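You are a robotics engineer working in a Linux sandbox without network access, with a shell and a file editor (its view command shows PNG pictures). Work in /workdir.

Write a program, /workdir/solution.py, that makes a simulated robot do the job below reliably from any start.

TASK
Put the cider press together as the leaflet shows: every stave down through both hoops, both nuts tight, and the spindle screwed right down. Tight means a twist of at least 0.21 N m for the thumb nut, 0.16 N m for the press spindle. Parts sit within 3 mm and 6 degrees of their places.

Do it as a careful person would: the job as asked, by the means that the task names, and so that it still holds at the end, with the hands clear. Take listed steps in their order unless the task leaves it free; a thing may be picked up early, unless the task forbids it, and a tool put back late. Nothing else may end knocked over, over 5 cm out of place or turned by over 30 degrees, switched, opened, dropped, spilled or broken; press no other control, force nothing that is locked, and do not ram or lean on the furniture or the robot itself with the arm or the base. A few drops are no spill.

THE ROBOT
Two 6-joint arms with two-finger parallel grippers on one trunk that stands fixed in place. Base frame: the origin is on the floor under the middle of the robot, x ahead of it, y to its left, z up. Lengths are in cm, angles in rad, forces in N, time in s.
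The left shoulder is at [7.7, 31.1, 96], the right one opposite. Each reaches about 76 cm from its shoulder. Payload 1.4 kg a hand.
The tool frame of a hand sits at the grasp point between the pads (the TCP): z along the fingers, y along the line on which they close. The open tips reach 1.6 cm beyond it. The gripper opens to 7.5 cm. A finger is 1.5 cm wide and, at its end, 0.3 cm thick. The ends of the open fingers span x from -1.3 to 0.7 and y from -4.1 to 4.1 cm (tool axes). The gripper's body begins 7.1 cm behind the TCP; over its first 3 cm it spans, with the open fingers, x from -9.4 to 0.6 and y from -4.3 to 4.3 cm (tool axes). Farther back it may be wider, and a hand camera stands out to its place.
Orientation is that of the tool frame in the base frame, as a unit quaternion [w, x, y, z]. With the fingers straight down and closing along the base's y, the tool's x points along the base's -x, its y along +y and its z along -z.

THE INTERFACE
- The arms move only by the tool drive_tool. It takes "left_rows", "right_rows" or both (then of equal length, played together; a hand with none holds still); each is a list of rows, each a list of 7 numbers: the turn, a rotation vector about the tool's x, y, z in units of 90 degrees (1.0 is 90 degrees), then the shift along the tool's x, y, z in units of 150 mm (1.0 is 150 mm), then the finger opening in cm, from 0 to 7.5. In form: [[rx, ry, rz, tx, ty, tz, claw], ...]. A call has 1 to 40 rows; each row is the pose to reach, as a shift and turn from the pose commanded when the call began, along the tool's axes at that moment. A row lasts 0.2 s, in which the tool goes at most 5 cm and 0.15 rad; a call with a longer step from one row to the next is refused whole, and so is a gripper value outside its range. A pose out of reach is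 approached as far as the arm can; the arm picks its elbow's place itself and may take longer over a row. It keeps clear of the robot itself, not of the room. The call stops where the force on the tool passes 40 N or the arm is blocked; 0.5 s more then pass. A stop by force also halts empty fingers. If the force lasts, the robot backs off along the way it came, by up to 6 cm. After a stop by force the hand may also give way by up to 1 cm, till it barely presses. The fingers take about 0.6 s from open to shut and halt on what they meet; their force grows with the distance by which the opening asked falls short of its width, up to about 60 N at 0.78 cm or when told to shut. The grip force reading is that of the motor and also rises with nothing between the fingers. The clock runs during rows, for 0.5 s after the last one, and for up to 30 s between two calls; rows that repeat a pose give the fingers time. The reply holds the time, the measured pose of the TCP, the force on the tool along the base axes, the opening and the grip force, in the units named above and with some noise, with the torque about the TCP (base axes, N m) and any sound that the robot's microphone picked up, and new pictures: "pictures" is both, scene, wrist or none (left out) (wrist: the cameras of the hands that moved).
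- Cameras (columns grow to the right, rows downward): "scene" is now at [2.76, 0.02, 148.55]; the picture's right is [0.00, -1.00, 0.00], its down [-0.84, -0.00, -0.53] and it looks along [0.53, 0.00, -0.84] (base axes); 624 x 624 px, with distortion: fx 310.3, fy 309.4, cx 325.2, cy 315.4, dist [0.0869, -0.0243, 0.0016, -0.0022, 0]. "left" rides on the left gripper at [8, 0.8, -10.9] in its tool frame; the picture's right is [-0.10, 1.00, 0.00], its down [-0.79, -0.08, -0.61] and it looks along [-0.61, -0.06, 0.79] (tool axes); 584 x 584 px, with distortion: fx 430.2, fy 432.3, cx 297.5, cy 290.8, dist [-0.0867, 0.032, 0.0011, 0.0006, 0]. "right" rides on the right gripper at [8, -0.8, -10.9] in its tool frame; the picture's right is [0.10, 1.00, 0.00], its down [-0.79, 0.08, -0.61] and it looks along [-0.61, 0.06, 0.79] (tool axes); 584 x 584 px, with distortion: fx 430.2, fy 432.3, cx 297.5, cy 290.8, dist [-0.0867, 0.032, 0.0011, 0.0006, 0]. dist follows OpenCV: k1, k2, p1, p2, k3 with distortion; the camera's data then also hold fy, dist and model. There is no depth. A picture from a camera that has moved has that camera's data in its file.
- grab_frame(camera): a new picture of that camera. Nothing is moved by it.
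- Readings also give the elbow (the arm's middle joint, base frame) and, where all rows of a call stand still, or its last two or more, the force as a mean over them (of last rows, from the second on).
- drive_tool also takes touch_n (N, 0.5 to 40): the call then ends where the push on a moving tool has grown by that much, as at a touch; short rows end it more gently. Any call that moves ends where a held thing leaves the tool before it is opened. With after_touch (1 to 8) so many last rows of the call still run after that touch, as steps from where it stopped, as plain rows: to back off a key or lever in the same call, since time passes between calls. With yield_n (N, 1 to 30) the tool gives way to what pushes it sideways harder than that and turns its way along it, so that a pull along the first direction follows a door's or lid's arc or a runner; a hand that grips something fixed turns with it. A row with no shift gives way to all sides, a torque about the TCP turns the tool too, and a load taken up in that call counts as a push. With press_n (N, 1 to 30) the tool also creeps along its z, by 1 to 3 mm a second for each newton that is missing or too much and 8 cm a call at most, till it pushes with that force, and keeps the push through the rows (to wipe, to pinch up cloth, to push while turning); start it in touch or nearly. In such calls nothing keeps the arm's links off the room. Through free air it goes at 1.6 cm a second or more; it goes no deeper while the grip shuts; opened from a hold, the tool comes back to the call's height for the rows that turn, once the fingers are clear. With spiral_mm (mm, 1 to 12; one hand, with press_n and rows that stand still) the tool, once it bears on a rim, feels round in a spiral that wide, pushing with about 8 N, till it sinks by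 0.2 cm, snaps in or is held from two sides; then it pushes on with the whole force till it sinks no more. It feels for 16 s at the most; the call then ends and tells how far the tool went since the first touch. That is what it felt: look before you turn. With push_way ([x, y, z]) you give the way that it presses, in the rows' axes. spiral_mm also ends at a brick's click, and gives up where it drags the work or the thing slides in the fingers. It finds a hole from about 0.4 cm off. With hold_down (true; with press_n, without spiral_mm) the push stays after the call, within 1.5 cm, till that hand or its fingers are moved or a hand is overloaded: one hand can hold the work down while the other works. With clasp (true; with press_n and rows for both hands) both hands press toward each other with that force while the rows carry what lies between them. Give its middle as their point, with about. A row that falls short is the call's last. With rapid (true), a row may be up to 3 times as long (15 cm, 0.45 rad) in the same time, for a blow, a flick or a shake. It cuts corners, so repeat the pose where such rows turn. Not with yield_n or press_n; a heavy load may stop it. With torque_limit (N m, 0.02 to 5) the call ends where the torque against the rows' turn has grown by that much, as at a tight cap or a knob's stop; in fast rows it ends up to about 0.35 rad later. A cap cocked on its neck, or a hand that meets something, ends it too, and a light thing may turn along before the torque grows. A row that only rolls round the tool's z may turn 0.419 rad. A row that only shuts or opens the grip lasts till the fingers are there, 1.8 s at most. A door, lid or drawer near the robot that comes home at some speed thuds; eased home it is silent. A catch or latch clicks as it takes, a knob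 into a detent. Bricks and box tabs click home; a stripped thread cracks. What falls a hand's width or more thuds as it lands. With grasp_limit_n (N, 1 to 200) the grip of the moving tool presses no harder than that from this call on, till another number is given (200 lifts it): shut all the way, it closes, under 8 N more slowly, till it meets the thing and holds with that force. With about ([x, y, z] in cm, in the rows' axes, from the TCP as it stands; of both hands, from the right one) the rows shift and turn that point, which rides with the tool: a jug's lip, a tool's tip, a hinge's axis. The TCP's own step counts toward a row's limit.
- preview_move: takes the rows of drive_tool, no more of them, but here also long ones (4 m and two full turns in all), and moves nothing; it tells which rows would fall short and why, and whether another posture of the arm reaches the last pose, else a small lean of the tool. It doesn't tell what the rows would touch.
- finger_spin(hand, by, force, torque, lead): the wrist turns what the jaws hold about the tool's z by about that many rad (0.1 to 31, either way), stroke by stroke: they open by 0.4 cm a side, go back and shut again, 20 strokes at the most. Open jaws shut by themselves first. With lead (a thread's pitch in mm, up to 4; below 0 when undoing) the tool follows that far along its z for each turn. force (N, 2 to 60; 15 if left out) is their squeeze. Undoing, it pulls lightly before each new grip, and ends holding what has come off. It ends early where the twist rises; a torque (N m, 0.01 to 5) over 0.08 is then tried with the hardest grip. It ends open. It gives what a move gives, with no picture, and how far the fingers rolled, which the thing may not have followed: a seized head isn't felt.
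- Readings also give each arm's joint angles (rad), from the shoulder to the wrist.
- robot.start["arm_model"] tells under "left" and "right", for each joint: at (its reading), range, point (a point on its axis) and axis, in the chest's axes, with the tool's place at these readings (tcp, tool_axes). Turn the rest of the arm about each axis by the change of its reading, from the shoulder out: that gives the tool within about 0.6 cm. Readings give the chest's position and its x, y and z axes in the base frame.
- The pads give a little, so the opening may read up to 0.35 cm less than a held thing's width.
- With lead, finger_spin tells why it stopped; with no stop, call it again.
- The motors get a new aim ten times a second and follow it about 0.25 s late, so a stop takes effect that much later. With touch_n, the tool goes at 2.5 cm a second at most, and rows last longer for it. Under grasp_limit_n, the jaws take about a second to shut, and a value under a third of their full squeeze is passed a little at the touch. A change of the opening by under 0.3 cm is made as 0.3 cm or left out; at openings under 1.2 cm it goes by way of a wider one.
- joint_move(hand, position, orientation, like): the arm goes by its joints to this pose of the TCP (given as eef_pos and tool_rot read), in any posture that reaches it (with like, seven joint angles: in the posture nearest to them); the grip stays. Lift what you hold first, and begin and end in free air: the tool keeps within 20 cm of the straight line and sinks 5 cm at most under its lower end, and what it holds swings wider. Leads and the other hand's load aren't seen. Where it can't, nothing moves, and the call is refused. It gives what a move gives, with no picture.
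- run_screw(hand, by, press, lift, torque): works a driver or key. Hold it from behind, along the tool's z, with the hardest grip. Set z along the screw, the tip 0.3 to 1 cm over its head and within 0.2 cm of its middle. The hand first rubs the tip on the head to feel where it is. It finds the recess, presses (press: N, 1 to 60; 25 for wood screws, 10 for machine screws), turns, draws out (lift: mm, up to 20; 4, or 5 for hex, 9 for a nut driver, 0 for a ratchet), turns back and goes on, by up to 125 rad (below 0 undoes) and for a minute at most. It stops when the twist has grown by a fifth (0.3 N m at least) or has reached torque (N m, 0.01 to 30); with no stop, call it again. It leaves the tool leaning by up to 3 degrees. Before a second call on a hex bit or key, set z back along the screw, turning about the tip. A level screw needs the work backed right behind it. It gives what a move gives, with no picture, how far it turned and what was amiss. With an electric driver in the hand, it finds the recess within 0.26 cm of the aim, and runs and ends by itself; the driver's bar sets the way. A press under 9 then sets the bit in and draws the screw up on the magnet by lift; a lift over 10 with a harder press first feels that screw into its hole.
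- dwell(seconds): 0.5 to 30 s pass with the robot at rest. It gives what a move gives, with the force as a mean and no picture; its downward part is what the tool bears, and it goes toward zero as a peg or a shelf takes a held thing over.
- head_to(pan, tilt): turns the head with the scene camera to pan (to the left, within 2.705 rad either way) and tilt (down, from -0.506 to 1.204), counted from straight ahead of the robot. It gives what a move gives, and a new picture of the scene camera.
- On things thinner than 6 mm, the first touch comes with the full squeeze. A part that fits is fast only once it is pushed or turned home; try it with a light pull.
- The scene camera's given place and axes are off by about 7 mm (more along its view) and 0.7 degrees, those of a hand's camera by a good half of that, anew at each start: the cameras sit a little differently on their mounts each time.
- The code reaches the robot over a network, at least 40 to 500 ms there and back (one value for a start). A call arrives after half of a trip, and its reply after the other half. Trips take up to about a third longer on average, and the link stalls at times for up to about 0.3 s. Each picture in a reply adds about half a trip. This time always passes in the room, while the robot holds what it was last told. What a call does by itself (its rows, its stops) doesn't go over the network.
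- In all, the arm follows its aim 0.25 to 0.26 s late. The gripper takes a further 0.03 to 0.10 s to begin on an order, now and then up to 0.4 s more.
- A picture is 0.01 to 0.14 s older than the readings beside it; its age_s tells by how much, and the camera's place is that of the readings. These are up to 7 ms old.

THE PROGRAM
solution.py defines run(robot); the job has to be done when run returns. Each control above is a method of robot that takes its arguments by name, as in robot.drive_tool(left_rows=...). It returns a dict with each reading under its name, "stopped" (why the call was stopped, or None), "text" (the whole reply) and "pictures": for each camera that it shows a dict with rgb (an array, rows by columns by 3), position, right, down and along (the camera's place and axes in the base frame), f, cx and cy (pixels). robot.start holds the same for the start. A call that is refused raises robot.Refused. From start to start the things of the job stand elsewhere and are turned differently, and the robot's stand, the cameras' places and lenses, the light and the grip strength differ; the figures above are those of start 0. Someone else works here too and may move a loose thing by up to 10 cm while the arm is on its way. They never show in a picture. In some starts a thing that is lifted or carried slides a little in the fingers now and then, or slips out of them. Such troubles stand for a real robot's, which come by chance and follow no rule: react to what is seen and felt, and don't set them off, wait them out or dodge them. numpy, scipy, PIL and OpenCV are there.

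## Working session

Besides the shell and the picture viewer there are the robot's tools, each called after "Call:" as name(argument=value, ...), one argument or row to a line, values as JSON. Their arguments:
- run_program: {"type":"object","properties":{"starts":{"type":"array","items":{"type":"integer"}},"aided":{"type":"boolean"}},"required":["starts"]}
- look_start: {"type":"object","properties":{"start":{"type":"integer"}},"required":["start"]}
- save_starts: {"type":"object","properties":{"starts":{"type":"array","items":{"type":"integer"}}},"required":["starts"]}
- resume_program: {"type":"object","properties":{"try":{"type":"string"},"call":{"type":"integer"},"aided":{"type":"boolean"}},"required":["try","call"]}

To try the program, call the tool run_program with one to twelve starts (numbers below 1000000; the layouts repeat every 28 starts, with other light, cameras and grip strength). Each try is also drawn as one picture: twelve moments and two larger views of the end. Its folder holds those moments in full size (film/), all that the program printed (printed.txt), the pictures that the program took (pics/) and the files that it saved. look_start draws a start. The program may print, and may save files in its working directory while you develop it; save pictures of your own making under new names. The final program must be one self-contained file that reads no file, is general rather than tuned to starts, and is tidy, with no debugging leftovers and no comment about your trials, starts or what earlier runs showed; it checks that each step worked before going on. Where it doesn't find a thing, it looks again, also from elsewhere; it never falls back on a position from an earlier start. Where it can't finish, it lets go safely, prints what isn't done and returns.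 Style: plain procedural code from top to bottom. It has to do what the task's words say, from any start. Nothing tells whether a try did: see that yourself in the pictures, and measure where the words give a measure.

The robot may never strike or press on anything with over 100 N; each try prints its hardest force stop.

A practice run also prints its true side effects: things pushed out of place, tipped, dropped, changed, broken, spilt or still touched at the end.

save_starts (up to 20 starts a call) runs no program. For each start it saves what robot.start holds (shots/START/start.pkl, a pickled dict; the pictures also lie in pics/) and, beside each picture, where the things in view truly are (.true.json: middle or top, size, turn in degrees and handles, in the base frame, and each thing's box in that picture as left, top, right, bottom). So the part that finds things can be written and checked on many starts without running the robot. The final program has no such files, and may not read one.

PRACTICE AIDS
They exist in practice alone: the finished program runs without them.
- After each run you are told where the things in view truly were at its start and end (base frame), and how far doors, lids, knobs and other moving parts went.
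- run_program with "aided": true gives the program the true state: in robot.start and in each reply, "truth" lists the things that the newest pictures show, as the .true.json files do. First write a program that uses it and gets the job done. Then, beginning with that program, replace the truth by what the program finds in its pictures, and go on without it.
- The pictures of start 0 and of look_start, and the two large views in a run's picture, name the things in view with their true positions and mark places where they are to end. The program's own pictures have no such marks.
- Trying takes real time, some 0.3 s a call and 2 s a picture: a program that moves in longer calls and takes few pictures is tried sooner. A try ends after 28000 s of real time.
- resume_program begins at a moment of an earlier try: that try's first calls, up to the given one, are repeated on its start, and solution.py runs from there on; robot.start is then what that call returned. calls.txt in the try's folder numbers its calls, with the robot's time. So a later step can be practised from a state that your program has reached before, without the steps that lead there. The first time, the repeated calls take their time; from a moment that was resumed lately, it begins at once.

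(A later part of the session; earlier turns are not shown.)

```bash
cd /workdir; cat p/07_plan.py p/07b_look.py p/08_work.py
```

```text
# ---------------------------------------------------------------- choosing grips

def joined(*sets):
    return [np.concatenate(a) for a in zip(*sets)]


def grips(spots, tilts=np.r_[-60:45:7.5, 45:70:2.5, 75:121:7.5], depth=1.):
    """Tool poses in a thing's frame, with the widths gripped and a cost, for spots (point, headings, width, cost)."""
    found = []
    for point, headings, across, cost in spots:
        towards, tilt = grid(np.radians(headings), np.radians(tilts))
        found.append((backed(pose(leaning(towards, tilt), point), depth), np.full(len(tilt), across),
                      cost + .25 * np.minimum(tilt - .35, 1.5) ** 2))
    return joined(*found)


def face_grips(aside, depth, cost):
    """Grips on the two faces of the spindle's knob."""
    towards, roll = grid(np.radians(np.arange(0, 360, 3)), [-np.pi / 2, np.pi / 2])
    T = backed(pose(leaning(towards, np.pi / 2) @ turn(UP, roll), (SHAFT + .78) * UP), depth) @ pose(p=aside * EX)
    return T, np.full(len(T), 1.56), np.full(len(T), cost)


def bush_grips():
    """Grips on the beam's low bush, with the fingertips' lower corners down on the beam."""
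    towards, tilt = grid(np.radians(ALL_ROUND), np.radians(np.r_[15:45:5, 45:60:2.5]))
    R = leaning(towards, tilt)
    T = pose(R, BEAM_TOP * UP + .2 * turn(UP, towards)[:, :, 0] - R @ [.58, 0, TIPS])
    return T, np.full(len(T), 2.4), .3 + .25 * (tilt - .35) ** 2


def wall_grips(angles, across, cost):
    return grips([(turn(UP, np.radians(a)) @ [across / 2 + 4.04, 0, 5.35], [a - 90, a + 90], across, cost) for a in angles])


ALL_ROUND = np.arange(0, 360, 15)
GRIPS = dict(
    hoop=wall_grips((36, 72, 108, 144, 216, 252, 288, 324), 1.98, 0),
    stave=grips([([0, 0, z], headings, across, cost) for z, cost in ((8.3, .02), (7.6, 0))
                 for headings, across in (([0, 180], 1.2), ([90, 270], 2.3))]),
    plunger=grips([([0, 0, z], ALL_ROUND, 2.38, cost) for z, cost in ((8.7, 0), (7.6, .02))]),
    sleeve=grips([([0, 0, z], ALL_ROUND, 1.96, cost) for z, cost in ((3.7, 0), (2.4, .03), (4.9, .08))]),
    beam=grips([([x, 0, 1.08], [0, 180], 3.2, .04 * abs(x)) for x in (0, -3, 3)]),
    nut=grips([([0, 0, 1.08], ALL_ROUND, 3., 0)]),
    spindle=joined(grips([([0, 0, SHAFT + .5], ALL_ROUND, 2 * KNOB, 0)]), face_grips(0, 2.55, .3)))
# Further grips, too slight for fitting a part but good enough for moving it about the table.
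ANY_GRIPS = dict(
    GRIPS,
    hoop=joined(GRIPS['hoop'], wall_grips(range(18, 360, 36), 2.3, .3)),
    beam=joined(GRIPS['beam'], bush_grips()),
    spindle=joined(GRIPS['spindle'], face_grips(-1.3, 2.1, .4), face_grips(1.3, 2.1, .4),
                   grips([([0, 0, z], ALL_ROUND, across, cost) for z, across, cost in ((4.8, 1.1, .1), (3, 1.1, .2), (1.1, .94, .3))],
                         np.arange(22.5, 165, 7.5), .8)))
TURNED_OVER = {kind: pose(turn(EX, np.pi), height * UP) for kind, height in dict(stave=9, sleeve=5.6).items()}
# How far above its seat a part clears the press, and how far above it the close fit begins.
CLEAR = dict(hoop=9.4, stave=9., plunger=9., sleeve=8.8, beam=3.2, nut=1.4, spindle=3.6)
ENTRY = dict(CLEAR, stave=6.2, plunger=6.2)
# How far above its seat a threaded part meets its thread.
THREAD_TOP = dict(nut=.72, spindle=1.4)
# The heights above its seat at which a part may be let go. The beam slides down by itself: in the grip it would tip and jam.
DROPS = dict({kind: (0.,) for kind in CLEAR}, stave=(0., .6, 1.2, 1.8), beam=(1.9,), **{kind: (z,) for kind, z in THREAD_TOP.items()})
APPROACH, JAW_GAP, LIGHT_GRIP = 6., 1.3, 16
# Holes into which a fingertip can hook.
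HOLES = dict(nut=[[0, 0, .8]], beam=[[0, 0, BUSH_TOP]], hoop=SLOT * turn(UP, np.arange(10) * np.pi / 5)[:, 0])


def alike(kind, T):
    """The poses in which a part is just as it is at T."""
    return T @ pose(turn(UP, np.radians(ALL_ROUND if kind in ROUND else [0, 180])))


def upright(T):
    return T[2, 2] > .95


def lift_for(thing):
    """How far a part has to be lifted to come free."""
    if thing['on'] and base_of(thing)['kind'] == 'pan':
        return CLEAR[thing['kind']] + 1
    return 4. if thing['on'] else 2.


def pick_ease(hand, thing, start, tools, across, room):
    """How well a hand takes a thing at start with each of the tool poses; below 0 it cannot.

    The more often a thing has been tried, the less room the fingers ask for.
    """
    way = np.array([tools, backed(tools, APPROACH / 3), backed(tools, APPROACH), raised(tools, lift_for(thing))])
    worth = np.minimum(ease(hand, way).min(0) - .04, .25)
    good = np.flatnonzero(worth > 0)
    gap = clearance(hand, way[:3, good], across[good] + JAW_GAP, room).min(0, initial=9)
    worth[good] = np.where(gap > max(.17 - .1 * thing['tries'], -.1), (worth[good] + .2 * np.clip(gap, 0, .5)) * (1 - .5 * np.abs(tools[good, 2, 1])), -1)
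    return worth


def best_pick(thing, skip=()):
    """How well a part can be taken at best, were some things not there, and the balls that the arm then fills."""
    grip, across, _ = ANY_GRIPS[thing['kind']]
    worth = np.array([pick_ease(hand, thing, thing['T'], thing['T'] @ grip, across, obstacles(skip)) for hand in HANDS])
    h, g = np.unravel_index(worth.argmax(), worth.shape)
    return worth[h, g], arm_balls(HANDS[h], thing['T'] @ grip[g], across[g])


def best_plan(thing, goals, rise=2.5, start=None, drops=(0.,), choice=ANY_GRIPS):
    """The best hand and grip for taking a thing from start and lowering it by rise to one of the goals, or None.

    Where the hand cannot go all the way down, it may let go at the least of the heights drops that it gets to.
    """
    kind = thing['kind']
    start = thing['T'] if start is None else start
    grip, across, cost = choice[kind]
    if kind in TURNED_OVER and not upright(start):
        grip, across, cost = np.concatenate([grip, TURNED_OVER[kind] @ grip]), np.tile(across, 2), np.tile(cost, 2)
        goals = np.concatenate([goals, goals @ TURNED_OVER[kind]])
    cost = cost + RANDOM.uniform(0, .15 * thing['tries'], len(cost)) + .1 * thing['tries']
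    room, best = obstacles([thing]), None
    with_thing = prism_set([(BULK[kind], start)] + standing([thing]))
    for hand in HANDS:
        taking = pick_ease(hand, thing, start, start @ grip, across, with_thing)
        g, k = grid(np.flatnonzero(taking > 0), np.arange(len(goals)))
        put = goals[k] @ grip[g]
        near = slack(inverse(hand, raised(put, rise))) > -.1
        g, k, put = g[near], k[near], put[near]
        room_left = ease(hand, np.array([put, raised(put, rise + 1.5)])).min(0) - .04
        worth = np.where(room_left > 0, taking[g] + np.minimum(room_left, .25) * 1.5 - cost[g], -9)
        order = np.argsort(-worth)[:min(np.sum(worth > -9), 400)]
        for some in np.array_split(order, len(order) // 25 + 1):
            if not len(some) or best and worth[some[0]] + .2 < best['worth']:
                break
            heights = np.r_[drops, np.linspace(drops[-1], rise, 5)[1:]]
            gap = clearance(hand, raised(put[some], heights[:, None]), across[g[some]] + .7, room)
            gap = np.minimum.accumulate(gap[::-1])[::-1][:len(drops)]
            total = np.where(gap > .17, worth[some] + .25 * np.minimum(gap, .8) - .12 * np.array(drops)[:, None], -9)
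            d, j = np.unravel_index(total.argmax(), total.shape)
            if total[d, j] > (best['worth'] if best else -9):
                i = some[j]
                best = dict(worth=total[d, j], hand=hand, grip=grip[g[i]], across=across[g[i]], goal=goals[k[i]], drop=drops[d])
    return best


def seat_pose(seat):
    return seat['on']['T'] @ seat['T']


def seat_plan(thing, seat, start=None):
    kind = thing['kind']
    return best_plan(thing, alike(kind, seat_pose(seat)), CLEAR[kind], start, DROPS[kind], GRIPS)


def free_places(thing, way, count):
    """Poses in which a part can rest on the table in one way, well within reach and clear of all else."""
    T, half = NOW['table']
    spots = carried(T, RANDOM.uniform(-1, 1, (3000, 3)) * np.r_[half, 0])
    reach = np.sort(norm(spots[:, None, :2] - [SHOULDER[hand][:2] for hand in HANDS]))
    spots = spots[(reach[:, 0] > 28) & (reach[:, 0] < 60)]
    poses = resting(thing['kind'], way, spots, RANDOM.uniform(0, 2 * np.pi, len(spots)))
    points = carried(poses, SKIN[thing['kind']])
    room = np.minimum(gaps(points, 0., obstacles([thing]), 7.), inland(points)).min(1)
    return poses[room > 3][np.argsort(-(room + RANDOM.uniform(0, 4, len(room)))[room > 3])[:count]]


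def relay_plan(thing, seats):
    """The best move of a part to a place on the table from where it can go on to one of the seats, if any are given, or None."""
    kind, best = thing['kind'], None
    for way in RESTS[kind] if best_pick(thing)[0] > 0 else []:
        for T in free_places(thing, way, 60):
            onward = next(filter(None, (seat_plan(thing, seat, T) for seat in seats[:2])), None) if seats else dict(worth=9)
            if onward and (not best or onward['worth'] > best['worth']):
                plan = best_plan(thing, alike(kind, T))
                if plan and (not best or plan['worth'] > best['worth']):
                    best = dict(plan, worth=min(plan['worth'], onward['worth']))
            if best and best['worth'] > .55:
                break
        if best:
            return best
    return None


def hook_plan(thing):
    """The best hand, pose over a hole of a far part, and way for drawing that part nearer, or None."""
    kind, room, plans = thing['kind'], obstacles([thing]), []
    top = carried(thing['T'], MODEL[kind]['points'])[:, 2].max()
    for hand in HANDS:
        for hole in carried(thing['T'], HOLES[kind]) if kind in HOLES else []:
            towards, tilt, roll = grid(heading(hole - SHOULDER[hand]) + np.linspace(-.6, .6, 7), np.arange(.6, 1.2, .05), [-.8, 0, .8])
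            R, ways = leaning(towards, tilt) @ turn(UP, roll), -7 * turn(UP, towards)[:, :, 0]
            corner = np.c_[-np.sign(R[:, 2, :2].round(3)) * [.58, .3], np.full(len(R), TIPS)]
            tools = pose(R, [*hole[:2], top] - np.einsum('nij,nj->ni', R, corner))
            poses = np.array([raised(tools, 2.), tools, shifted(tools, ways / 2), shifted(tools, ways)])
            drawn_to = carried(thing['T'], SKIN[kind]) + ways[:, None]
            worth = np.min([ease(hand, poses).min(0) - .04, (clearance(hand, poses, 0., room).min(0) - .6) / 3,
                            gaps(drawn_to, 0., room).min(1) - .5], 0)
            plans.append(dict(worth=worth.max(), hand=hand, over=inv(thing['T']) @ tools[worth.argmax()], way=ways[worth.argmax()]))
    return max((plan for plan in plans if plan['worth'] > 0), key=lambda plan: plan['worth'], default=None)


# ---------------------------------------------------------------- looking round

def lookouts(hand, point, distances):
    """Tool poses from which a hand's camera sees a point, just below the fingertips."""
    towards, tilt, far = grid(heading(point - SHOULDER[hand]) + np.linspace(-1.6, 1.6, 13), np.arange(.1, 1.25, .22), distances)
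    R = leaning(towards, tilt)
    return pose(R, point - far[:, None] * (R @ [-.31, 0, .95]) - R @ MOUNT[hand][:3, 3])


def shown(hand, T, points, bodies):
    """The share of some points that a hand's camera sees past bodies, with the tool at T."""
    C = T @ MOUNT[hand]
    xy = flat(C, points)
    depth = cast(stage(C, bodies + hand_bodies(hand, T)), xy)[0]
    return np.mean((depth > (points - C[:3, 3]) @ C[:3, 2] - .5) & (np.abs(xy) < .6).all(1))


def look_at(points, distances, hands=HANDS, unlike=()):
    """Takes a picture of some points from well above the table, with the empty hand that sees them best, or returns None.

    It is taken from another side than the pictures unlike.
    """
    centre, room, bodies, options = points.mean(0), obstacles(), bodies_of(others_than([])), []
    for hand in hands:
        poses = lookouts(hand, centre, distances)
        poses = poses[ease(hand, poses) > .08]
        balls, radii = arm_balls(hand, poses, 7.5)
        poses = poses[((balls[..., 2] - radii).min(-1) > TABLE + 13) & (clearance(hand, poses, 7.5, room) > 2.9)]
        sight = centre - (poses @ MOUNT[hand])[:, :3, 3]
        worth = -.02 * norm(sight) - np.abs(unit(sight)[:, 2] + .75) + RANDOM.uniform(0, .3, len(poses))
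        for cam in unlike:
            worth += 1.5 * np.minimum(norm(unit(sight) - unit(centre - cam['T'][:3, 3])), .7)
        options += [(worth[i] + shown(hand, poses[i], points, bodies), hand, poses[i]) for i in np.argsort(-worth)[:15] if not held(hand)]
    for _, hand, T in sorted(options, key=lambda option: -option[0])[:4]:
        if travel(hand, T, 7.5):
            return review(snap(hand))
    return None


def watch(hand, points, way):
    """Brings a hand to where its camera sees points from another side than the other hand, which will take the poses way."""
    centre, worker = points.mean(0), OTHER[hand]
    poses = np.concatenate([tool(hand)[None], lookouts(hand, centre, [21, 26, 32])])
    sight = centre - (poses @ MOUNT[hand])[:, :3, 3]
    theirs = unit(centre - (way[0] @ MOUNT[worker])[:3, 3])
    worth = np.minimum(norm(np.cross(unit(sight), theirs)), .9) - .015 * norm(sight) - .8 * np.abs(unit(sight)[:, 2] + .55)
    worth[0] += .2
    good = np.flatnonzero(ease(hand, poses) > .06)
    good = good[clearance(hand, poses[good], width(hand), obstacles(), partner=as_partner(worker, way)) > 2]
    good = good[np.argsort(-worth[good])[:25]]
    bodies = hand_bodies(worker, way[0])
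    seen = np.array([shown(hand, poses[i], points, bodies) for i in good])
    for i in good[seen > .3][np.argsort(-(worth[good] + seen)[seen > .3])[:3]]:
        if i == 0 or travel(hand, poses[i], ask=False):
            return True
    return False


def around(point, size):
    return point + np.r_[np.eye(3), -np.eye(3)] * size


def scan(towards):
    """Turns the head, and returns its picture."""
    reply = NOW['robot'].head_to(pan=float(np.clip(towards, -2, 2)), tilt=.95)
    take_readings(reply)
    return camera('scene', reply['pictures']['scene'])


def inspect(point, distances):
    """Searches a place from two sides for what is lost."""
    cams = []
    for _ in range(2):
        cams += filter(None, [look_at(around(point, [8, 8, 0]), distances, unlike=cams)])
    for thing in lost_things() if cams else []:
        spot(thing, cams, True)


def sift(cam, any_way):
    """Searches a picture for what is lost. A part that may have fallen is then made sure of from two more sides."""
    for thing in lost_things() if cam else []:
        if thing['lost'] and spot(thing, [cam], any_way) and any_way and thing['kind'] in MASS:
            lose(thing)
            inspect(pivot(thing), [28, 35, 43])


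def search(any_way=True):
    """Looks for what is lost: where it was, then with the head, then with the hands all over the table."""
    T, half = NOW['table']
    for distances in ([30, 38], [24, 34, 46]):
        for thing in lost_things():
            if thing['was'] and thing['lost'] and any_way:
                inspect(pivot(thing), distances)
            elif thing['was'] and thing['lost']:
                sift(look_at(around(pivot(thing), [8, 8, 0]), distances), False)
    for aside in (0, -.6, .6):
        if lost_things():
            park()
            sift(review(scan(heading(T[:3, 3]) + aside)), any_way)
    spots = carried(T, np.transpose(grid([-.75, -.25, .25], np.linspace(-1.1, 1.1, 8), [0])) * np.r_[half, 0])
    for point in sorted(spots, key=lambda p: min(norm(p - SHOULDER[hand]) for hand in HANDS)):
        if lost_things():
            sift(look_at(around(point, [8, 8, 0]), [34, 42, 50]), any_way)
    if any(thing['kind'] in MASS or thing['kind'] in ('pan', 'rack') for thing in lost_things()):
        raise RuntimeError('I cannot find the ' + ', '.join(thing['kind'] for thing in lost_things()))


def survey():
    """Finds the table and everything on it, and learns on the way how the arms and cameras are off."""
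    for kind in ('leaflet', 'pan', 'rack'):
        new_thing(kind)
    for x, y in zip(*grid(np.arange(-2, 3) * 4.6, [-2.6, 2.6])):
        new_thing('stave', pose(p=[x, y, .6]), of_kind('rack')[0])
    for kind in ('hoop', 'beam', 'plunger', 'block', 'spindle', 'sleeve', 'sleeve', 'nut', 'nut'):
        new_thing(kind)
    park()
    for towards in (0, 1, -1):
        if NOW['table'] is None:
            map_table(scan(towards))
    if NOW['table'] is None:
        raise RuntimeError('I cannot find the table')
    for aside in (.7, -.7, 0):
        cam = scan(heading(NOW['table'][0][:3, 3]) + aside)
        map_table(cam)
    sift(cam, False)
    for hand in HANDS:
        start, cams = MOUNT[hand], []
        for towards in heading(NOW['table'][0][:3, 3] - SHOULDER[hand]) + SIDE[hand] * np.array([.35, -.15, .85, 1.35]):
            T = pose(leaning(towards, .4), SHOULDER[hand] + turn(UP, towards)[:, 0] * 30 + UP * 10)
            if travel(hand, T, 7.5):
                cams.append(snap(hand))
                fit_mount(cams, start)
                sift(review(cams[-1]), False)
    for _ in range(2):
        search(False)
        for thing in others_than([]):
            if not thing['checked'] and not thing['on'] and thing['kind'] != 'leaflet':
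                sift(look_at(around(pivot(thing), [4, 4, 0]), [28, 36, 44]), False)
    search(False)


# ---------------------------------------------------------------- taking and fitting parts

def relook(cams, thing, least=.33):
    """Looks at a standing thing again, allowing for ever more that it has moved. If it is not there, it counts as lost."""
    base = base_of(thing)
    for shift, angle, astray, worth in ((.08, .005, 0, least), (.8, .1, 0, .33), (.08, .005, base is not thing, .42)):
        before = COV.copy()
        doubt(base, spread(shift, angle, 0, 0))
        doubt(thing, astray * spread(.6, .1))
        if see(cams, [([thing], worth), (with_riders(base), .33)]):
            return True
        COV[:] = before
    lose(thing if fits(with_riders(base), .3) else base)
    return False


def grasp(thing, plan):
    """Grips a thing where it stands, and tells whether that worked."""
    hand, grip = plan['hand'], plan['grip']
    planned, opening = thing['T'], plan['across'] + plan.get('gap', JAW_GAP)
    if not travel(hand, backed(planned @ grip, APPROACH), opening, then=[planned @ grip]):
        return False
    # A stave stands out little against the others in the rack.
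    if not relook([snap(hand)], thing, .18 if base_of(thing)['kind'] == 'rack' else .33):
        return False
    moved = twist_to(planned, thing['T'])
    if norm(moved[:3]) > .6 or norm(moved[3:]) > .1:
        return False
    goal = thing['T'] @ grip
    stopped = play({hand: commands_for(hand, straight(aimed(hand), backed(goal, 2.5)) + straight(backed(goal, 2.5), goal, .7) + [goal])})
    trace('at grip', thing['kind'], twist_to(goal, tool(hand)), NOW['reply'][hand + '_wrist_force'])
    if not stopped:
        set_jaws(hand, 0., grasp_limit_n=200)
    trace('width', width(hand), plan['across'], NOW['reply'][hand + '_grip_force'])
    if stopped or abs(width(hand) + .1 - plan['across']) > .45:
        set_jaws(hand, opening)
        withdraw(hand)
        lose(thing)
        return False
    return True


def take(thing, plan):
    """Grips a part and lifts it. Tells whether that worked."""
    if not grasp(thing, plan):
        return False
    hand, grip = plan['hand'], plan['grip']
    lift, off = lift_for(thing), twist_to(np.eye(4), inv(tool(hand)) @ thing['T'] @ grip) * [1, 0, 1, 0, 1, 0]
    settle_thing(thing, twisted(np.eye(4), off) @ inv(grip), spread(.12, .025), hand=hand)
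    thing.update(seat=None, across=width(hand) + .1)
    set_load(hand, MASS[thing['kind']])
    glide(hand, raised(aimed(hand), lift), 1.)
    return True


def let_go(hand, T, cov, on=None):
    """Opens the hand, believing its load to come to rest at T, and draws back."""
    thing, opening = held(hand), width(hand) + .8
    set_jaws(hand, opening)
    settle_thing(thing, T, cov, on)
    set_load(hand, 0.)
    withdraw(hand)


def misfit(thing, seat):
    """How far a part is from its seat: sideways (at its fitting points), in height, and in tilt."""
    D = inv(seat_pose(seat)) @ where(thing)
    points = np.array([[-ROD, 0, 0], [ROD, 0, 0]]) if thing['kind'] in ('hoop', 'beam') else np.zeros((1, 3))
    D = D @ TURNED_OVER[thing['kind']] if D[2, 2] < 0 and thing['kind'] in TURNED_OVER else D
    there = carried(D, points)
    return norm(there[:, None, :2] - points[:, :2]).min(1).max(), there[:, 2].max(), np.arccos(min(D[2, 2], 1))


def see_held(hand, eyes, at_press):
    """Measures where a hand's load is, against the press or against whatever else shows. Tells whether it was seen."""
    thing, pan, cams = held(hand), of_kind('pan')[0], [snap(eye) for eye in eyes]
    for slip, angle, shift in ((.08, .015, .03), (.6, .15, .5), (1.2, .4, .1), (.3, .1, 1.5)):
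        before = COV.copy()
        doubt(thing, np.diag([slip, .03, slip, angle / 3, angle, angle / 3]) ** 2)
        doubt(pan, spread(shift, shift / 10, 0, 0) * at_press)
        if see(cams, [([thing], .33), (press(), .33)]) if at_press else see(cams, [([thing], .33)], others_than([])):
            return True
        COV[:] = before
    if at_press and not fits(press(), .33):
        lose(pan)
    return False


def feasible(hand, poses):
    """Tells whether a hand can take poses and open a little there."""
    return ease(hand, poses).min(0) > 0 and clearance(hand, poses, width(hand) + .6, obstacles()).min(0) > -.05


def fit_in(thing, plan, seat):
    """Lowers a held part to its seat, checking by sight that it goes in. Tells whether it is there, still held."""
    hand, kind = plan['hand'], thing['kind']
    way_round, entry = inv(seat_pose(seat)) @ plan['goal'], ENTRY[kind]

    def above(height):
        return raised(seat_pose(seat) @ way_round, height) @ inv(thing['T'])

    heights = np.array([entry + 1, CLEAR[kind] + 1.5, entry / 2, plan['drop']])
    way = above(heights)
    if not travel(hand, way[1], then=way):
        return False
    mouths = [[-ROD, 0, 0], [ROD, 0, 0]] if kind in ('hoop', 'beam') else [[0, 0, 0]]
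    marks = carried(raised(seat_pose(seat), entry + 5.6 * (kind == 'hoop')), mouths)
    eyes = [hand] + [OTHER[hand]] * watch(OTHER[hand], np.vstack([around(mark, 1) for mark in marks]), way)
    if not see_held(hand, eyes, True):
        return False
    for _ in range(5):
        if not feasible(hand, above(heights)):
            trace('not feasible', kind)
            return False
        glide(hand, above(entry + .7), 1.)
        if not see_held(hand, eyes, True):
            return False
        trace('over', kind, misfit(thing, seat))
        for _ in range(3):
            glide(hand, above(entry + .35), .2)
            trace('near', kind, misfit(thing, seat))
            if misfit(thing, seat)[0] < .13:
                break
            glide(hand, above(entry + 1.), .4)
        depth = min(entry - plan['drop'], 1.)
        stopped = glide(hand, above(entry - min(depth + .15, 1.)), .15)
        trace('felt', kind, misfit(thing, seat), NOW['reply'][hand + '_wrist_force'])
        COV[AT[hand][WANDER], AT[hand][WANDER]] += np.repeat([.2, .006], 3) ** 2
        seen = see_held(hand, eyes, True)
        trace('in', kind, misfit(thing, seat), seen)
        if seen and not stopped and misfit(thing, seat)[1] < entry - .55 * depth:
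            stopped = glide(hand, above(plan['drop'] + .1), .5)
            trace('down', kind, misfit(thing, seat), NOW['reply'][hand + '_wrist_force'])
            if not stopped and misfit(thing, seat)[1] < plan['drop'] + .55:
                return True
        glide(hand, raised(aimed(hand), entry + 1 - misfit(thing, seat)[1]), .5)
        fade(hand, 0.)
    return False


def set_down(thing, goal):
    """Puts a held part on the table, and tells whether it has left the hand."""
    hand = thing['hand']
    if travel(hand, raised(goal, 2.5) @ inv(thing['T']), then=[goal @ inv(thing['T'])]):
        see_held(hand, [hand], False)
        if feasible(hand, raised(goal, np.array([0, 2.])) @ inv(thing['T'])):
            glide(hand, goal @ inv(thing['T']), .5)
            let_go(hand, goal, spread(.25, .04, 0, 0))
            relook([snap(hand)], thing)
    return not held(hand)


def put_aside(thing):
    """Empties a hand on to a free place on the table."""
    hand = thing['hand']
    for way in RESTS[thing['kind']]:
        goals = np.array([alike(thing['kind'], T) for T in free_places(thing, way, 150)]).reshape(-1, 4, 4)
        tools = raised(goals @ inv(thing['T']), np.array([[0], [2.5]]))
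        good = np.flatnonzero(ease(hand, tools).min(0, initial=9) > .1)[:300]
        good = good[clearance(hand, tools[0, good], width(hand) + 1, obstacles()) > .3]
        for i in good[np.argsort(norm(tools[0, good, :3, 3] - tool(hand)[:3, 3]))[:3]]:
            if set_down(thing, goals[i]):
                return
    raise RuntimeError('there is no place to put the ' + thing['kind'] + ' down')


def relay(thing, plan):
    """Moves a part to another place on the table."""
    trace('RELAY', thing['kind'], plan['hand'], plan['worth'], thing['T'][:3, 3], plan['goal'][:3, 3])
    try:
        if take(thing, plan) and not set_down(thing, plan['goal']):
            put_aside(thing)
    except InterruptedError as mishap:
        print('Looking again:', mishap)


def fetch(thing, plan):
    """Hooks a fingertip into a part that is too far away to be gripped, and draws it nearer."""
    hand, planned = plan['hand'], thing['T']
    trace('FETCH', thing['kind'], hand, plan['worth'], plan['way'])
    if travel(hand, raised(planned @ plan['over'], 2.), 1.5) and relook([snap(hand)], thing) and norm(twist_to(planned, thing['T'])[:3]) < .6:
        set_jaws(hand, 0., grasp_limit_n=LIGHT_GRIP)
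        glide(hand, raised(thing['T'] @ plan['over'], -.6), .5, free=False)
        glide(hand, shifted(aimed(hand), plan['way']), .5, free=False)
        glide(hand, raised(aimed(hand), 2.5), .5)
        settle_thing(thing, shifted(thing['T'], plan['way']), spread(1., .2, 0, 0))
        set_jaws(hand, 5.)
        relook([snap(hand)], thing)


def seated(thing, seat):
    """Tells whether a part is in its seat, or on the start of its thread."""
    aside, high, tilt = misfit(thing, seat)
    return aside < .35 and high < THREAD_TOP.get(thing['kind'], 0) + .35 and tilt < .1


def seat_part(thing, plan, seat):
    """Takes a part to its seat, lets go, and looks where it has come to rest."""
    hand, kind = plan['hand'], thing['kind']
    trace('PLAN', kind, hand, plan['worth'], plan['across'], plan['drop'], np.degrees(np.arccos(-(plan['goal'] @ plan['grip'])[2, 2])))
    way_round = inv(seat_pose(seat)) @ plan['goal']
    try:
        if take(thing, plan) and fit_in(thing, plan, seat):
            let_go(hand, raised(seat_pose(seat) @ way_round, THREAD_TOP.get(kind, 0.)), spread(.08, .01, .5, .03), seat['on'])
            relook([snap(eye) for eye in HANDS], thing)
            trace('SEATED', kind, not thing['lost'] and seated(thing, seat), misfit(thing, seat))
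        elif held(hand):
            put_aside(thing)
    except InterruptedError as mishap:
        print('Looking again:', mishap)


def bring_nearer(loose, seats):
    """Moves one of some parts, none of which can be taken straight to a seat, or else has it looked for afresh."""
    thing = min(loose, key=lambda thing: thing['tries'])
    thing['tries'] += 1
    if thing['tries'] > 9:
        raise RuntimeError('I cannot reach to put in the ' + thing['kind'])
    if plan := relay_plan(thing, seats) or relay_plan(thing, []):
        relay(thing, plan)
    elif plan := hook_plan(thing):
        fetch(thing, plan)
    elif not thing['on']:
        lose(thing)


def fill(kind, seats):
    """Puts a part of a kind into each of the seats, in their order where that can be done."""
    for _ in range(2 * len(seats) + 12):
        search()
        for seat in seats:
            for thing in of_kind(kind):
                if not thing['seat'] and seated(thing, seat) and not any(other['seat'] is seat for other in THINGS):
                    settle_thing(thing, thing['T'], spread(.06, .01), seat['on'])
                    thing['seat'] = seat
        free = [seat for seat in seats if not any(thing['seat'] is seat for thing in THINGS)]
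        if not free:
            return
        loose = [thing for thing in of_kind(kind) if not thing['seat']]
        loose.sort(key=lambda thing: (base_of(thing)['kind'] == 'rack', min(norm(thing['T'][:3, 3] - SHOULDER[hand]) for hand in HANDS)))
        loose = [thing for thing in loose if base_of(thing)['kind'] == 'pan'] or loose[:4]
        for seat in free:
            plans = [(plan, thing) for thing in loose if (plan := seat_plan(thing, seat))]
            if plans:
                plan, thing = max(plans, key=lambda item: item[0]['worth'])
                seat_part(thing, plan, seat)
                thing['tries'] += 1
                break
        else:
            bring_nearer(loose, free)
    raise RuntimeError('the ' + kind + ' does not go in')
```

```bash
cd /workdir; cat p/09_screw.py p/09b_pan.py p/09c_run.py; cat t33.py; cat t30.py
```

```text
# ---------------------------------------------------------------- screwing

# The pitch, the height and width of the wheel, the grip for tightening, and the twist to be read then, friction allowed for.
THREAD = dict(nut=dict(pitch=.125, wheel=1.08, across=3., grip=200, twist=.4),
              spindle=dict(pitch=.3, wheel=SHAFT + .6, across=2 * KNOB, grip=25, twist=.35))


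def stroke_plan(thing):
    """The hand and lean with the longest stroke round a threaded part: the tool's axes at its middle, and half its angle."""
    thread, room, plans = THREAD[thing['kind']], obstacles([thing]), []
    centre, angles = seat_pose(thing['seat'])[:3, 3] + thread['wheel'] * UP, np.radians(np.arange(-180, 181, 5))
    for hand in HANDS:
        for tilt in np.radians(np.arange(10, 61, 10)):
            R = leaning(heading(centre - SHOULDER[hand]) + angles, tilt)
            poses = raised(backed(pose(R, centre), 1.), np.array([[0], [misfit(thing, thing['seat'])[1] + .4]]))
            good = ease(hand, poses).min(0) > .06
            good[good] = clearance(hand, poses[:, good], thread['across'] + 1.6, room).min(0, initial=9) > .2
            good[1:] &= np.abs(np.diff(angles_for(hand, poses[0]), axis=0)).max(1) < .2
            for i, j in np.flatnonzero(np.diff(np.r_[0, good, 0])).reshape(-1, 2) - [0, 1]:
                if j > i + 3 and ease(hand, backed(poses[1, (i + j) // 2], 4.)) > .03:
                    half = min(angles[(j - i) // 2] - angles[0], 1.75)
                    plans.append(dict(hand=hand, R=R[(i + j) // 2], half=half, worth=half - .2 * tilt))
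    if not plans:
        raise RuntimeError('I cannot reach to turn the ' + thing['kind'])
    return max(plans, key=lambda plan: plan['worth'])


def gauge(hand, thing):
    """Measures how far a threaded part still is above its seat."""
    cam, pan = snap(hand), of_kind('pan')[0]
    for lift in (.12, .5):
        before = COV.copy()
        doubt(thing, spread(.01, .002, lift))
        doubt(pan, spread(lift / 2, lift / 20, 0, 0))
        if see([cam], [([thing], .33), (press(), .33)]):
            break
        COV[:] = before
    return misfit(thing, thing['seat'])[1]


def screw(thing, tighten):
    """Runs a threaded part down to its seat, stroke by stroke, and if asked goes on till the twist shows it to be tight."""
    kind, plan = thing['kind'], stroke_plan(thing)
    thread, hand, half = THREAD[kind], plan['hand'], plan['half']
    wide, descent = thread['across'] + 1.6, thread['pitch'] * half / np.pi
    trace('STROKES', kind, hand, np.degrees(2 * half))

    def poses(angles, heights):
        centre = seat_pose(thing['seat'])[:3, 3] + thread['wheel'] * UP
        return raised(backed(pose(turn(UP, angles) @ plan['R'], centre), 1.), heights)

    def swing(opening, angles, heights, pace, **options):
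        way = paced(lambda s: poses(np.interp(s, [0, 1], angles), np.interp(s, [0, 1], heights)), 5, pace)
        NOW['opening'][hand] = opening
        return play({hand: np.concatenate([NOW['command'][hand][None], commands_for(hand, way, .4)])}, opening > 0, rapid=True, **options)

    def twist():
        return NOW['reply'][hand + '_ft_torque'][2]

    high, at, tight = misfit(thing, thing['seat'])[1], 0., 0
    if not travel(hand, backed(poses(0., high + .2), 4.), wide, then=poses(np.linspace(-half, half, 7), high)):
        return False
    high = gauge(hand, thing)
    glide(hand, poses(0., high + .2), 1.)
    stiff, done = False, False
    for stroke in range(int(2 * high / descent) + 12):
        swing(wide, [at, half], [high + .2] * 2, .3)
        at = half
        if stroke % 3 == 0 or high < .12 + descent or stiff:
            high = gauge(hand, thing)
            trace('gauge', kind, high)
        down = high < .12 or stiff and high < .3
        done = down and (tight >= 2 or not tighten)
        if done:
            break
        if down:
            while at > .18 - half and tight < 2:
                swing(0., [at, at - .18], [high] * 2, .08, grasp_limit_n=thread['grip'])
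                at, tight = at - .18, tight + (twist() > thread['twist'])
                trace('twist', kind, twist(), width(hand))
        else:
            push = .25 * (high > THREAD_TOP[kind] - .08)
            stopped = swing(0., [at, -half], [high - push, high - push - descent], .2, grasp_limit_n=LIGHT_GRIP)
            trace('turn', kind, twist(), width(hand), NOW['reply'][hand + '_wrist_force'])
            at, stiff = -half, twist() > .17
            if stopped or width(hand) < thread['across'] - .6:
                at = heading((tool(hand)[:3, :3] @ plan['R'].T)[:, 0])
                break
            thing['T'], high = raised(thing['T'], -descent), high - descent
    swing(wide, [at, 0.], [high + .2] * 2, .3)
    withdraw(hand)
    return done


def screw_home(thing, tighten):
    if not any(screw(thing, tighten) for _ in range(3)):
        raise RuntimeError('the ' + thing['kind'] + ' does not screw down tight')
    thing['tight'] = tighten


# ---------------------------------------------------------------- bringing the pan within reach

# Pulled by a rod, the pan swings round a point this far behind that rod.
TRAIL = 23.
FEET = np.transpose(grid([-9.26, 9.26], [-6.25, 6.25], [0]))
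ROD_GRIPS = grips([([0, 0, z], ALL_ROUND, .78, .02 * z) for z in (6.5, 8.5, 10.5)], np.arange(52.5, 91, 7.5), -1.4)


def trailed(T, rod, ways):
    """The poses that the pan passes when the rod at x = rod is pulled straight by each of ways."""
    share = np.linspace(0, 1, 7)[1:, None]
    off = wrapped(heading(rod * T[:3, 0]) - heading(ways))
    turned = 2 * np.arctan(np.tan(off / 2) * np.exp(-share * norm(ways) / TRAIL)) - off
    return shifted(swung(T, carried(T, [rod * EX])[0], turned), share[..., None] * ways)


def awkwardness(T, reaches=()):
    """How hard the work is with the pan at the poses T.

    It should be near both arms, with the rods askew to the nearer one, and clear of an arm that reaches past it.
    """
    rack = of_kind('rack')[0]['T'][:3, 3]
    main = min(HANDS, key=lambda hand: norm(rack - SHOULDER[hand]))
    near, far = ((T[..., :3, 3] - SHOULDER[hand])[..., :2] for hand in (main, OTHER[main]))
    askew = np.abs(wrapped(heading(T[..., :3, 0]) - heading(near), np.pi))
    turned = 14 * np.maximum(askew - 1.08, 0) + 9 * np.maximum(.45 - askew, 0)
    cost = np.maximum(np.abs(norm(near) - 41) - 6, 0) + .35 * np.clip(norm(far) - 52, 0, 18) + turned * np.clip((norm(near) - 42) / 6, 0, 1)
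    for points, radii in reaches:
        cost = cost + 8 * np.maximum(2.5 - gaps(carried(inv(T), points), radii, prism_set([(BULK['pan'], np.eye(4))])).min(-1), 0)
    return cost


def pan_gaps(poses, things):
    """The gaps between the pan, at each of some poses, and each of some things."""
    room, backwards = prism_set([(BULK['pan'][[0, 2]], np.eye(4))]), inv(poses)
    outlines = [np.unique(np.round(carried(thing['T'], SKIN[thing['kind']])[:, :2]), axis=0) for thing in things]
    return np.stack([gaps(carried(backwards, np.insert(xy, 2, TABLE + 2.7, 1)), 0., room, 6.).min(-1) for xy in outlines], -1)


def drag_plan(T, rod, way):
    """The best hand and grip for pulling the pan from T by a rod, or None. Loose parts that are in the way do not count."""
    pan, best = of_kind('pan')[0], None
    grip, across, cost = ROD_GRIPS
    grip, passed = shifted(grip, rod * EX), trailed(T, rod, way[None])[:, 0]
    others = standing([pan] + [thing for thing in THINGS if thing.get('in the way')])
    for hand in HANDS:
        worth = pick_ease(hand, pan, T, T @ grip, across + 1, prism_set(others + [(BULK['pan'], T)]))
        for share, P in zip(np.linspace(0, 1, 7)[1:], passed):
            good = np.flatnonzero(worth > 0)
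            tools = shifted(T @ grip[good], share * way)
            room = prism_set(others + [(np.delete(BULK['pan'], 3 + (rod > 0), 0), P)])
            worth[good] = np.minimum(worth[good], np.minimum(ease(hand, np.array([tools, backed(tools, APPROACH)])).min(0) - .05,
                                                             clearance(hand, tools, 3., room) - .8))
        worth = np.where(worth > 0, worth - cost, -9)
        if worth.max() > (best['worth'] if best else -9):
            best = dict(worth=worth.max(), hand=hand, grip=grip[worth.argmax()], across=.78, gap=2.3)
    return best


def plan_drags(price, reaches):
    """The best series of up to three pulls [(rod, way, poses passed)], and the loose parts that would be in their way.

    Each such part adds a price to the awkwardness.
    """
    pan = of_kind('pan')[0]
    things = [thing for thing in others_than([pan]) if not thing['on']]
    fixed = np.array([thing['kind'] not in MASS for thing in things])
    least = np.minimum(np.where(fixed, 2., 3.), pan_gaps(pan['T'], things) - .3)
    towards, far = grid(np.radians(np.arange(0, 360, 15)), [3, 6, 9, 12, 15, 19])
    ways = turn(UP, towards)[:, :, 0] * far[:, None]
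    best = awkwardness(pan['T'], reaches), pan['T'], [], np.zeros(len(things), bool)
    series = [best]
    for count in (1, 2, 3):
        longer = []
        for _, T, drags, met in series:
            for rod in (-ROD, ROD):
                poses = trailed(T, rod, ways)
                hit = (pan_gaps(poses, things) < least).any(0) | met
                footing = inland(carried(poses, FEET)).min((0, 2)) > min(3.5, inland(carried(pan['T'], FEET)).min() - .2)
                cost = awkwardness(poses[-1], reaches) + 1.2 * count + price * hit.sum(1) + .02 * far
                longer += [(cost[i], poses[-1, i], drags + [(rod, ways[i], poses[:, i])], hit[i])
                           for i in np.flatnonzero(footing & ~hit[:, fixed].any(1))]
        series = []
        for item in sorted(longer, key=lambda item: item[0] - price * item[3].sum() / 2)[:300]:
            if len(series) < 8 and all(norm(twist_to(item[1], other[1]) * [1, 1, 0, 0, 0, 10]) > 3 for other in series):
                for thing, met in zip(things, item[3]):
                    thing['in the way'] = met
                if drag_plan(item[2][-2][2][-1] if count > 1 else pan['T'], *item[2][-1][:2]):
                    series.append(item)
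        best = min([best] + series, key=lambda item: item[0])
    for thing in things:
        thing['in the way'] = False
    return best[2], [thing for thing, met in zip(things, best[3]) if met]


def drag(rod, way):
    """Pulls the pan by one of its rods, and finds where it has got to."""
    pan = of_kind('pan')[0]
    plan = drag_plan(pan['T'], rod, way)
    trace('DRAG', rod, way, plan and (plan['hand'], plan['worth']))
    if plan and grasp(pan, plan):
        hand, start = plan['hand'], tool(plan['hand'])
        make_way(OTHER[hand], as_partner(hand, shifted(start, np.outer([0, .5, 1], way))))
        glide(hand, shifted(aimed(hand), way * (1 + .6 / norm(way))), .8, free=False)
        trace('pulled', NOW['reply'][hand + '_wrist_force'], twist_to(aimed(hand), tool(hand)))
        glide(hand, tool(hand), free=False)
        moved = (tool(hand) - start)[:3, 3] * [1, 1, 0]
        set_jaws(hand, 3.)
        settle_thing(pan, trailed(pan['T'], rod, moved[None])[-1, 0], spread(.8, .08, 0, 0))
        glide(hand, backed(aimed(hand), APPROACH))
        lose(pan)
    search()
    trace('pan at', pan['T'][:3, 3], pan['was'] and twist_to(pan['was'][0], pan['T']), awkwardness(pan['T']))


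def single_parts():
    return [thing for thing in THINGS if thing['kind'] in MASS and thing['kind'] != 'stave']


def clear_for(drags, in_the_way, seats):
    """Moves the parts that the pan would run into or that the finished press would hide."""
    pan, start = of_kind('pan')[0], of_kind('pan')[0]['T']
    end = drags[-1][2][-1] if drags else start
    for thing in single_parts():
        pan['T'], NOW['ghosts'] = end, [(BULK['press'], end)] * (thing['kind'] != 'hoop')
        needed = any(thing is other for other in in_the_way) or best_pick(thing)[0] < .08
        NOW['ghosts'] += [(BULK['pan'], T) for _, _, poses in drags for T in poses] + [(BULK['pan'], start)]
        places = free_places(thing, RESTS[thing['kind']][0], 40) if needed else []
        NOW['ghosts'], pan['T'] = [], start
        places, pan['T'] = places if needed and best_pick(thing)[0] > 0 else [], end
        onward = [max((plan['worth'] for seat in seats[thing['kind']] if (plan := seat_plan(thing, seat, T))), default=-1) for T in places]
        pan['T'] = start
        plans = [(min(plan['worth'], worth), plan) for T, worth in zip(places, onward) if (plan := best_plan(thing, alike(thing['kind'], T)))]
        trace('clear', thing['kind'], needed, len(places), len(plans))
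        if plans:
            relay(thing, max(plans, key=lambda item: item[0])[1])
            search()
            start = pan['T']


def bring_pan(seats):
    """Clears the way and pulls the pan off any part that it hides, and then to where both arms can work on it."""
    pan = of_kind('pan')[0]
    for _ in range(3):
        picks = [best_pick(thing, [pan]) for thing in single_parts() if best_pick(thing)[0] < 0]
        reaches = [balls for worth, balls in picks if worth > 0]
        drags, in_the_way = plan_drags(1.5, reaches)
        trace('DRAGS', len(reaches), awkwardness(of_kind('pan')[0]['T']), [(rod, way[:2]) for rod, way, _ in drags], drags and awkwardness(drags[-1][2][-1]), [t['kind'] for t in in_the_way])
        clear_for(drags, in_the_way, seats)
        for _ in range(5):
            drags = plan_drags(99., reaches)[0]
            if not drags:
                break
            drag(*drags[0][:2])
        if not reaches and (awkwardness(pan['T']) < 9 or not in_the_way):
            return


# ---------------------------------------------------------------- the job

def list_seats():
    """The places of the parts, in the leaflet's order."""
    pan, hoop = of_kind('pan')[0], of_kind('hoop')[0]

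    def on_pan(z, places=(0,)):
        return [dict(on=pan, T=pose(p=[x, 0, z])) for x in places]

    slots = [dict(on=hoop, T=pose(turn(UP, a + np.pi / 2), turn(UP, a) @ (SLOT * EX))) for a in np.arange(10) * np.pi / 5]
    return dict(hoop=on_pan(FLOOR), stave=slots, plunger=on_pan(FLOOR), sleeve=on_pan(FLOOR + HOOP_TOP, (-ROD, ROD)),
                beam=on_pan(14.8), nut=on_pan(16.68, (-ROD, ROD)), spindle=on_pan(13.55))


def hardest_first(slots):
    """Sorts the slots by how hard each would be to fill between the staves of all the others."""
    stave = min(of_kind('stave'), key=lambda thing: min(norm(thing['T'][:3, 3] - SHOULDER[hand]) for hand in HANDS))
    worth = []
    for slot in slots:
        NOW['ghosts'] = [(BULK['stave'], seat_pose(other)) for other in slots if other is not slot]
        plan = seat_plan(stave, slot)
        worth.append(plan['worth'] if plan else -9)
    NOW['ghosts'] = []
    trace('slots', worth)
    return [slots[i] for i in np.argsort(worth)]


def assemble():
    survey()
    seats = list_seats()
    trace_stage('survey', seats)
    bring_pan(seats)
    trace_stage('pan', seats)
    for kind in ('hoop', 'stave', 'plunger', 'sleeve', 'beam', 'nut'):
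        fill(kind, hardest_first(seats[kind]) if kind == 'stave' else seats[kind])
        trace_stage(kind, seats)
    # A nut that is tightened alone would tip the hoops, so both are run down first.
    first, second = of_kind('nut')
    screw_home(first, False)
    screw_home(second, True)
    screw_home(first, True)
    trace_stage('tight', seats)
    fill('spindle', seats['spindle'])
    trace_stage('spindle', seats)
    screw_home(of_kind('spindle')[0], True)


def undone():
    """What is still wrong with the press."""
    parts = [thing for thing in THINGS if thing['kind'] in MASS]
    wrong = [thing['kind'] + ' not in place' for thing in parts if not thing['seat'] or not seated(thing, thing['seat'])]
    return wrong + [thing['kind'] + ' not tight' for thing in parts if thing['kind'] in THREAD and not thing.get('tight')]


def run(robot):
    robot = trace_robot(robot)
    begin(robot)
    try:
        assemble()
        for hand in HANDS:
            look_at(around(of_kind('pan')[0]['T'][:3, 3] + 11 * UP, 6), [28, 34], [hand])
    except (RuntimeError, robot.Refused) as trouble:
        print('Stopped:', trouble)
        trace_trouble()
        NOW['ghosts'] = []
        for hand in HANDS:
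            try:
                if held(hand):
                    put_aside(held(hand))
            except (RuntimeError, InterruptedError, robot.Refused) as trouble:
                print('Stopped:', trouble)
    park()
    trace_stage('end', None)
    print('Not done: ' + ', '.join(undone()) if undone() else 'The press is put together.')
exec(open('lib.py').read())
from scipy.optimize import least_squares
def jac(h, q):
    points, wrist, T = chain(h, q); y = wrist[..., 1]
    axes = np.stack([0 * y + UP, y, y, y, wrist[..., 0], T[..., :3, 2]], -2); at = np.concatenate([SHOULDER[h] + 0 * points[..., :1, :], points, points[..., 3:, :]], -2)
    return np.concatenate([np.cross(axes, T[..., None, :3, 3] - at), axes], -1)
def comp(h, q, c, lam, w):
    J = jac(h, q) * np.r_[1, 1, 1, w, w, w]
    return (J @ np.linalg.solve(np.swapaxes(J, -1, -2) @ J + lam ** 2 * np.eye(6), np.broadcast_to(np.r_[c, 0, 0, 0], q.shape)[..., None]))[..., 0]
sig = np.r_[[3] * 3, .015, .015, .015, .08, .08, .08, .003, .006, .01, .015, [.1] * 3, [.004] * 3, [.15] * 3, [.003] * 3]
def model_T(h, q, p, lam, w, mode):
    dq = p[3:9] + np.insert(p[9:13] * weight_torques(h, q, 0.), [0, 4], 0, -1)
    k = comp(h, q + dq * (mode > 0), p[:3], lam, w)
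    for _ in range(3 * (mode > 1)): k = comp(h, q + dq + k, p[:3], lam, w)
    return twisted(PIVOT, p[19:]) @ inv(PIVOT) @ forward(h, q + dq + k) @ twisted(np.eye(4), p[13:19])
def fit(d, h, lam, w, mode):
    q = inverse(h, np.array([o['read'] for o in d])); C = np.array([o['cam'] for o in d]); M = d[0]['mount']
    W = np.array([np.linalg.cholesky(inv(inv(o['info'] + np.eye(6)) + spread(.04, .0012))).T for o in d])
    def err(x):
        T = model_T(h, q, x * sig, lam, w, mode) @ M
        return np.c_[C[:, :3, 3] - T[:, :3, 3], rotvec(C[:, :3, :3] @ np.swapaxes(T[:, :3, :3], 1, 2))]
    r = least_squares(lambda x: np.r_[(W @ err(x)[..., None]).ravel(), x], np.zeros(len(sig)), loss='soft_l1', f_scale=2)
    e = err(r.x); return r.cost, np.sqrt((e[:, :3] ** 2).sum(1).mean()), norm(e[:, :3]).max(), r.x * sig
def data(runs, h): return [o for run in runs for o in pickle.load(open(f'/workdir/d/sweep_{run}.pkl', 'rb')) if o['hand'] == h]
if __name__ == '__main__':
  for mode in (0, 1, 2):
    for lam, w in ((2, 100), (3, 100), (4, 100), (5, 100), (3, 30), (4, 30), (3, 15)):
        print(mode, lam, w, ['%.0f %.2f %.2f' % fit(data(r, h), h, lam, w, mode)[:3] for r, h in [(('112',), 'right'), (('112',), 'left'), (('117',), 'left')]])
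exec(open('lib.py').read())
run = sys.argv[1]
load_snap(f'/workdir/runs/028_start{run}/snap_survey.pkl'); L_ = pickle.load(open(f'/workdir/runs/028_start{run}/log.pkl', 'rb'))
tr = {}
for t in L_['truth'] + [t for l in L_['log'] for t in (l['truth'] or [])]: tr[(t['name'], tuple(np.round(t['centre'], 0)))] = t
DEV['last_truth'] = list(tr.values())
pairs = [(t, carried(t['T'], [MIDDLE[t['kind']]])[0], truth_of(t)[0]) for t in THINGS if t['kind'] in ('pan', 'hoop', 'stave', 'plunger', 'beam', 'sleeve') and truth_of(t) and norm(truth_of(t)[0]) < 4]
A = np.array([p for _, p, _ in pairs]); B = A + np.array([d for _, _, d in pairs]); a, b = A - A.mean(0), B - B.mean(0)
yaw = np.arctan2(np.cross(a, b)[:, 2].sum(), (a[:, :2] * b[:, :2]).sum()); G = pose(turn(UP, yaw), B.mean(0) - turn(UP, yaw) @ A.mean(0))
print(run, 'belief->truth', G[:3, 3] + G[:3, :3] @ [55, 0, 77] - [55, 0, 77], np.degrees(yaw).round(2), 'rest', np.abs(carried(G, A) - B).max(0))
for t in THINGS: t['T'] = G @ t['T']
for (t, _, _), c in zip(pairs, B): t['T'] = shifted(t['T'], c - carried(t['T'], [MIDDLE[t['kind']]])[0])
rack = of_kind('rack')[0]; rack['T'][:2, 3] = np.mean([t['T'][:2, 3] for t in of_kind('stave')], 0); rack['T'][2, 3] = TABLE
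group = [t for t, _, _ in pairs] + [rack]; rest = bodies_of(others_than(group)); out = []
for l in L_['log']:
    h = l['hand']; cam = camera(h, l['picture']); NOW['reading'][h] = l['read']; STATE[AT[h][WANDER]] = 0; cam['T'] = G @ camera_pose(cam); NOW['reply'][h + '_gripper_width'] = 7.5
    S = np.sqrt(spread(.6, .02)); L = np.vstack([S] + [np.zeros((6, 6))] * len(group))
    u, told, points, worth = match([cam], bodies_of(group), lambda cam, T: rest + hand_bodies(h, T @ inv(MOUNT[h]))[:5], L)
    w = points @ worth / max(points.sum(), 1)
    if points.sum() > 250 and w > .4: out.append(dict(hand=h, read=l['read'], cam=twisted(cam['T'], S @ u), info=inv(S) @ told @ inv(S), w=w, mount=MOUNT[h], u=S @ u))
pickle.dump(out, open(f'/workdir/d/sweep_{run}.pkl', 'wb')); print(len(out), len(L_['log']))
```

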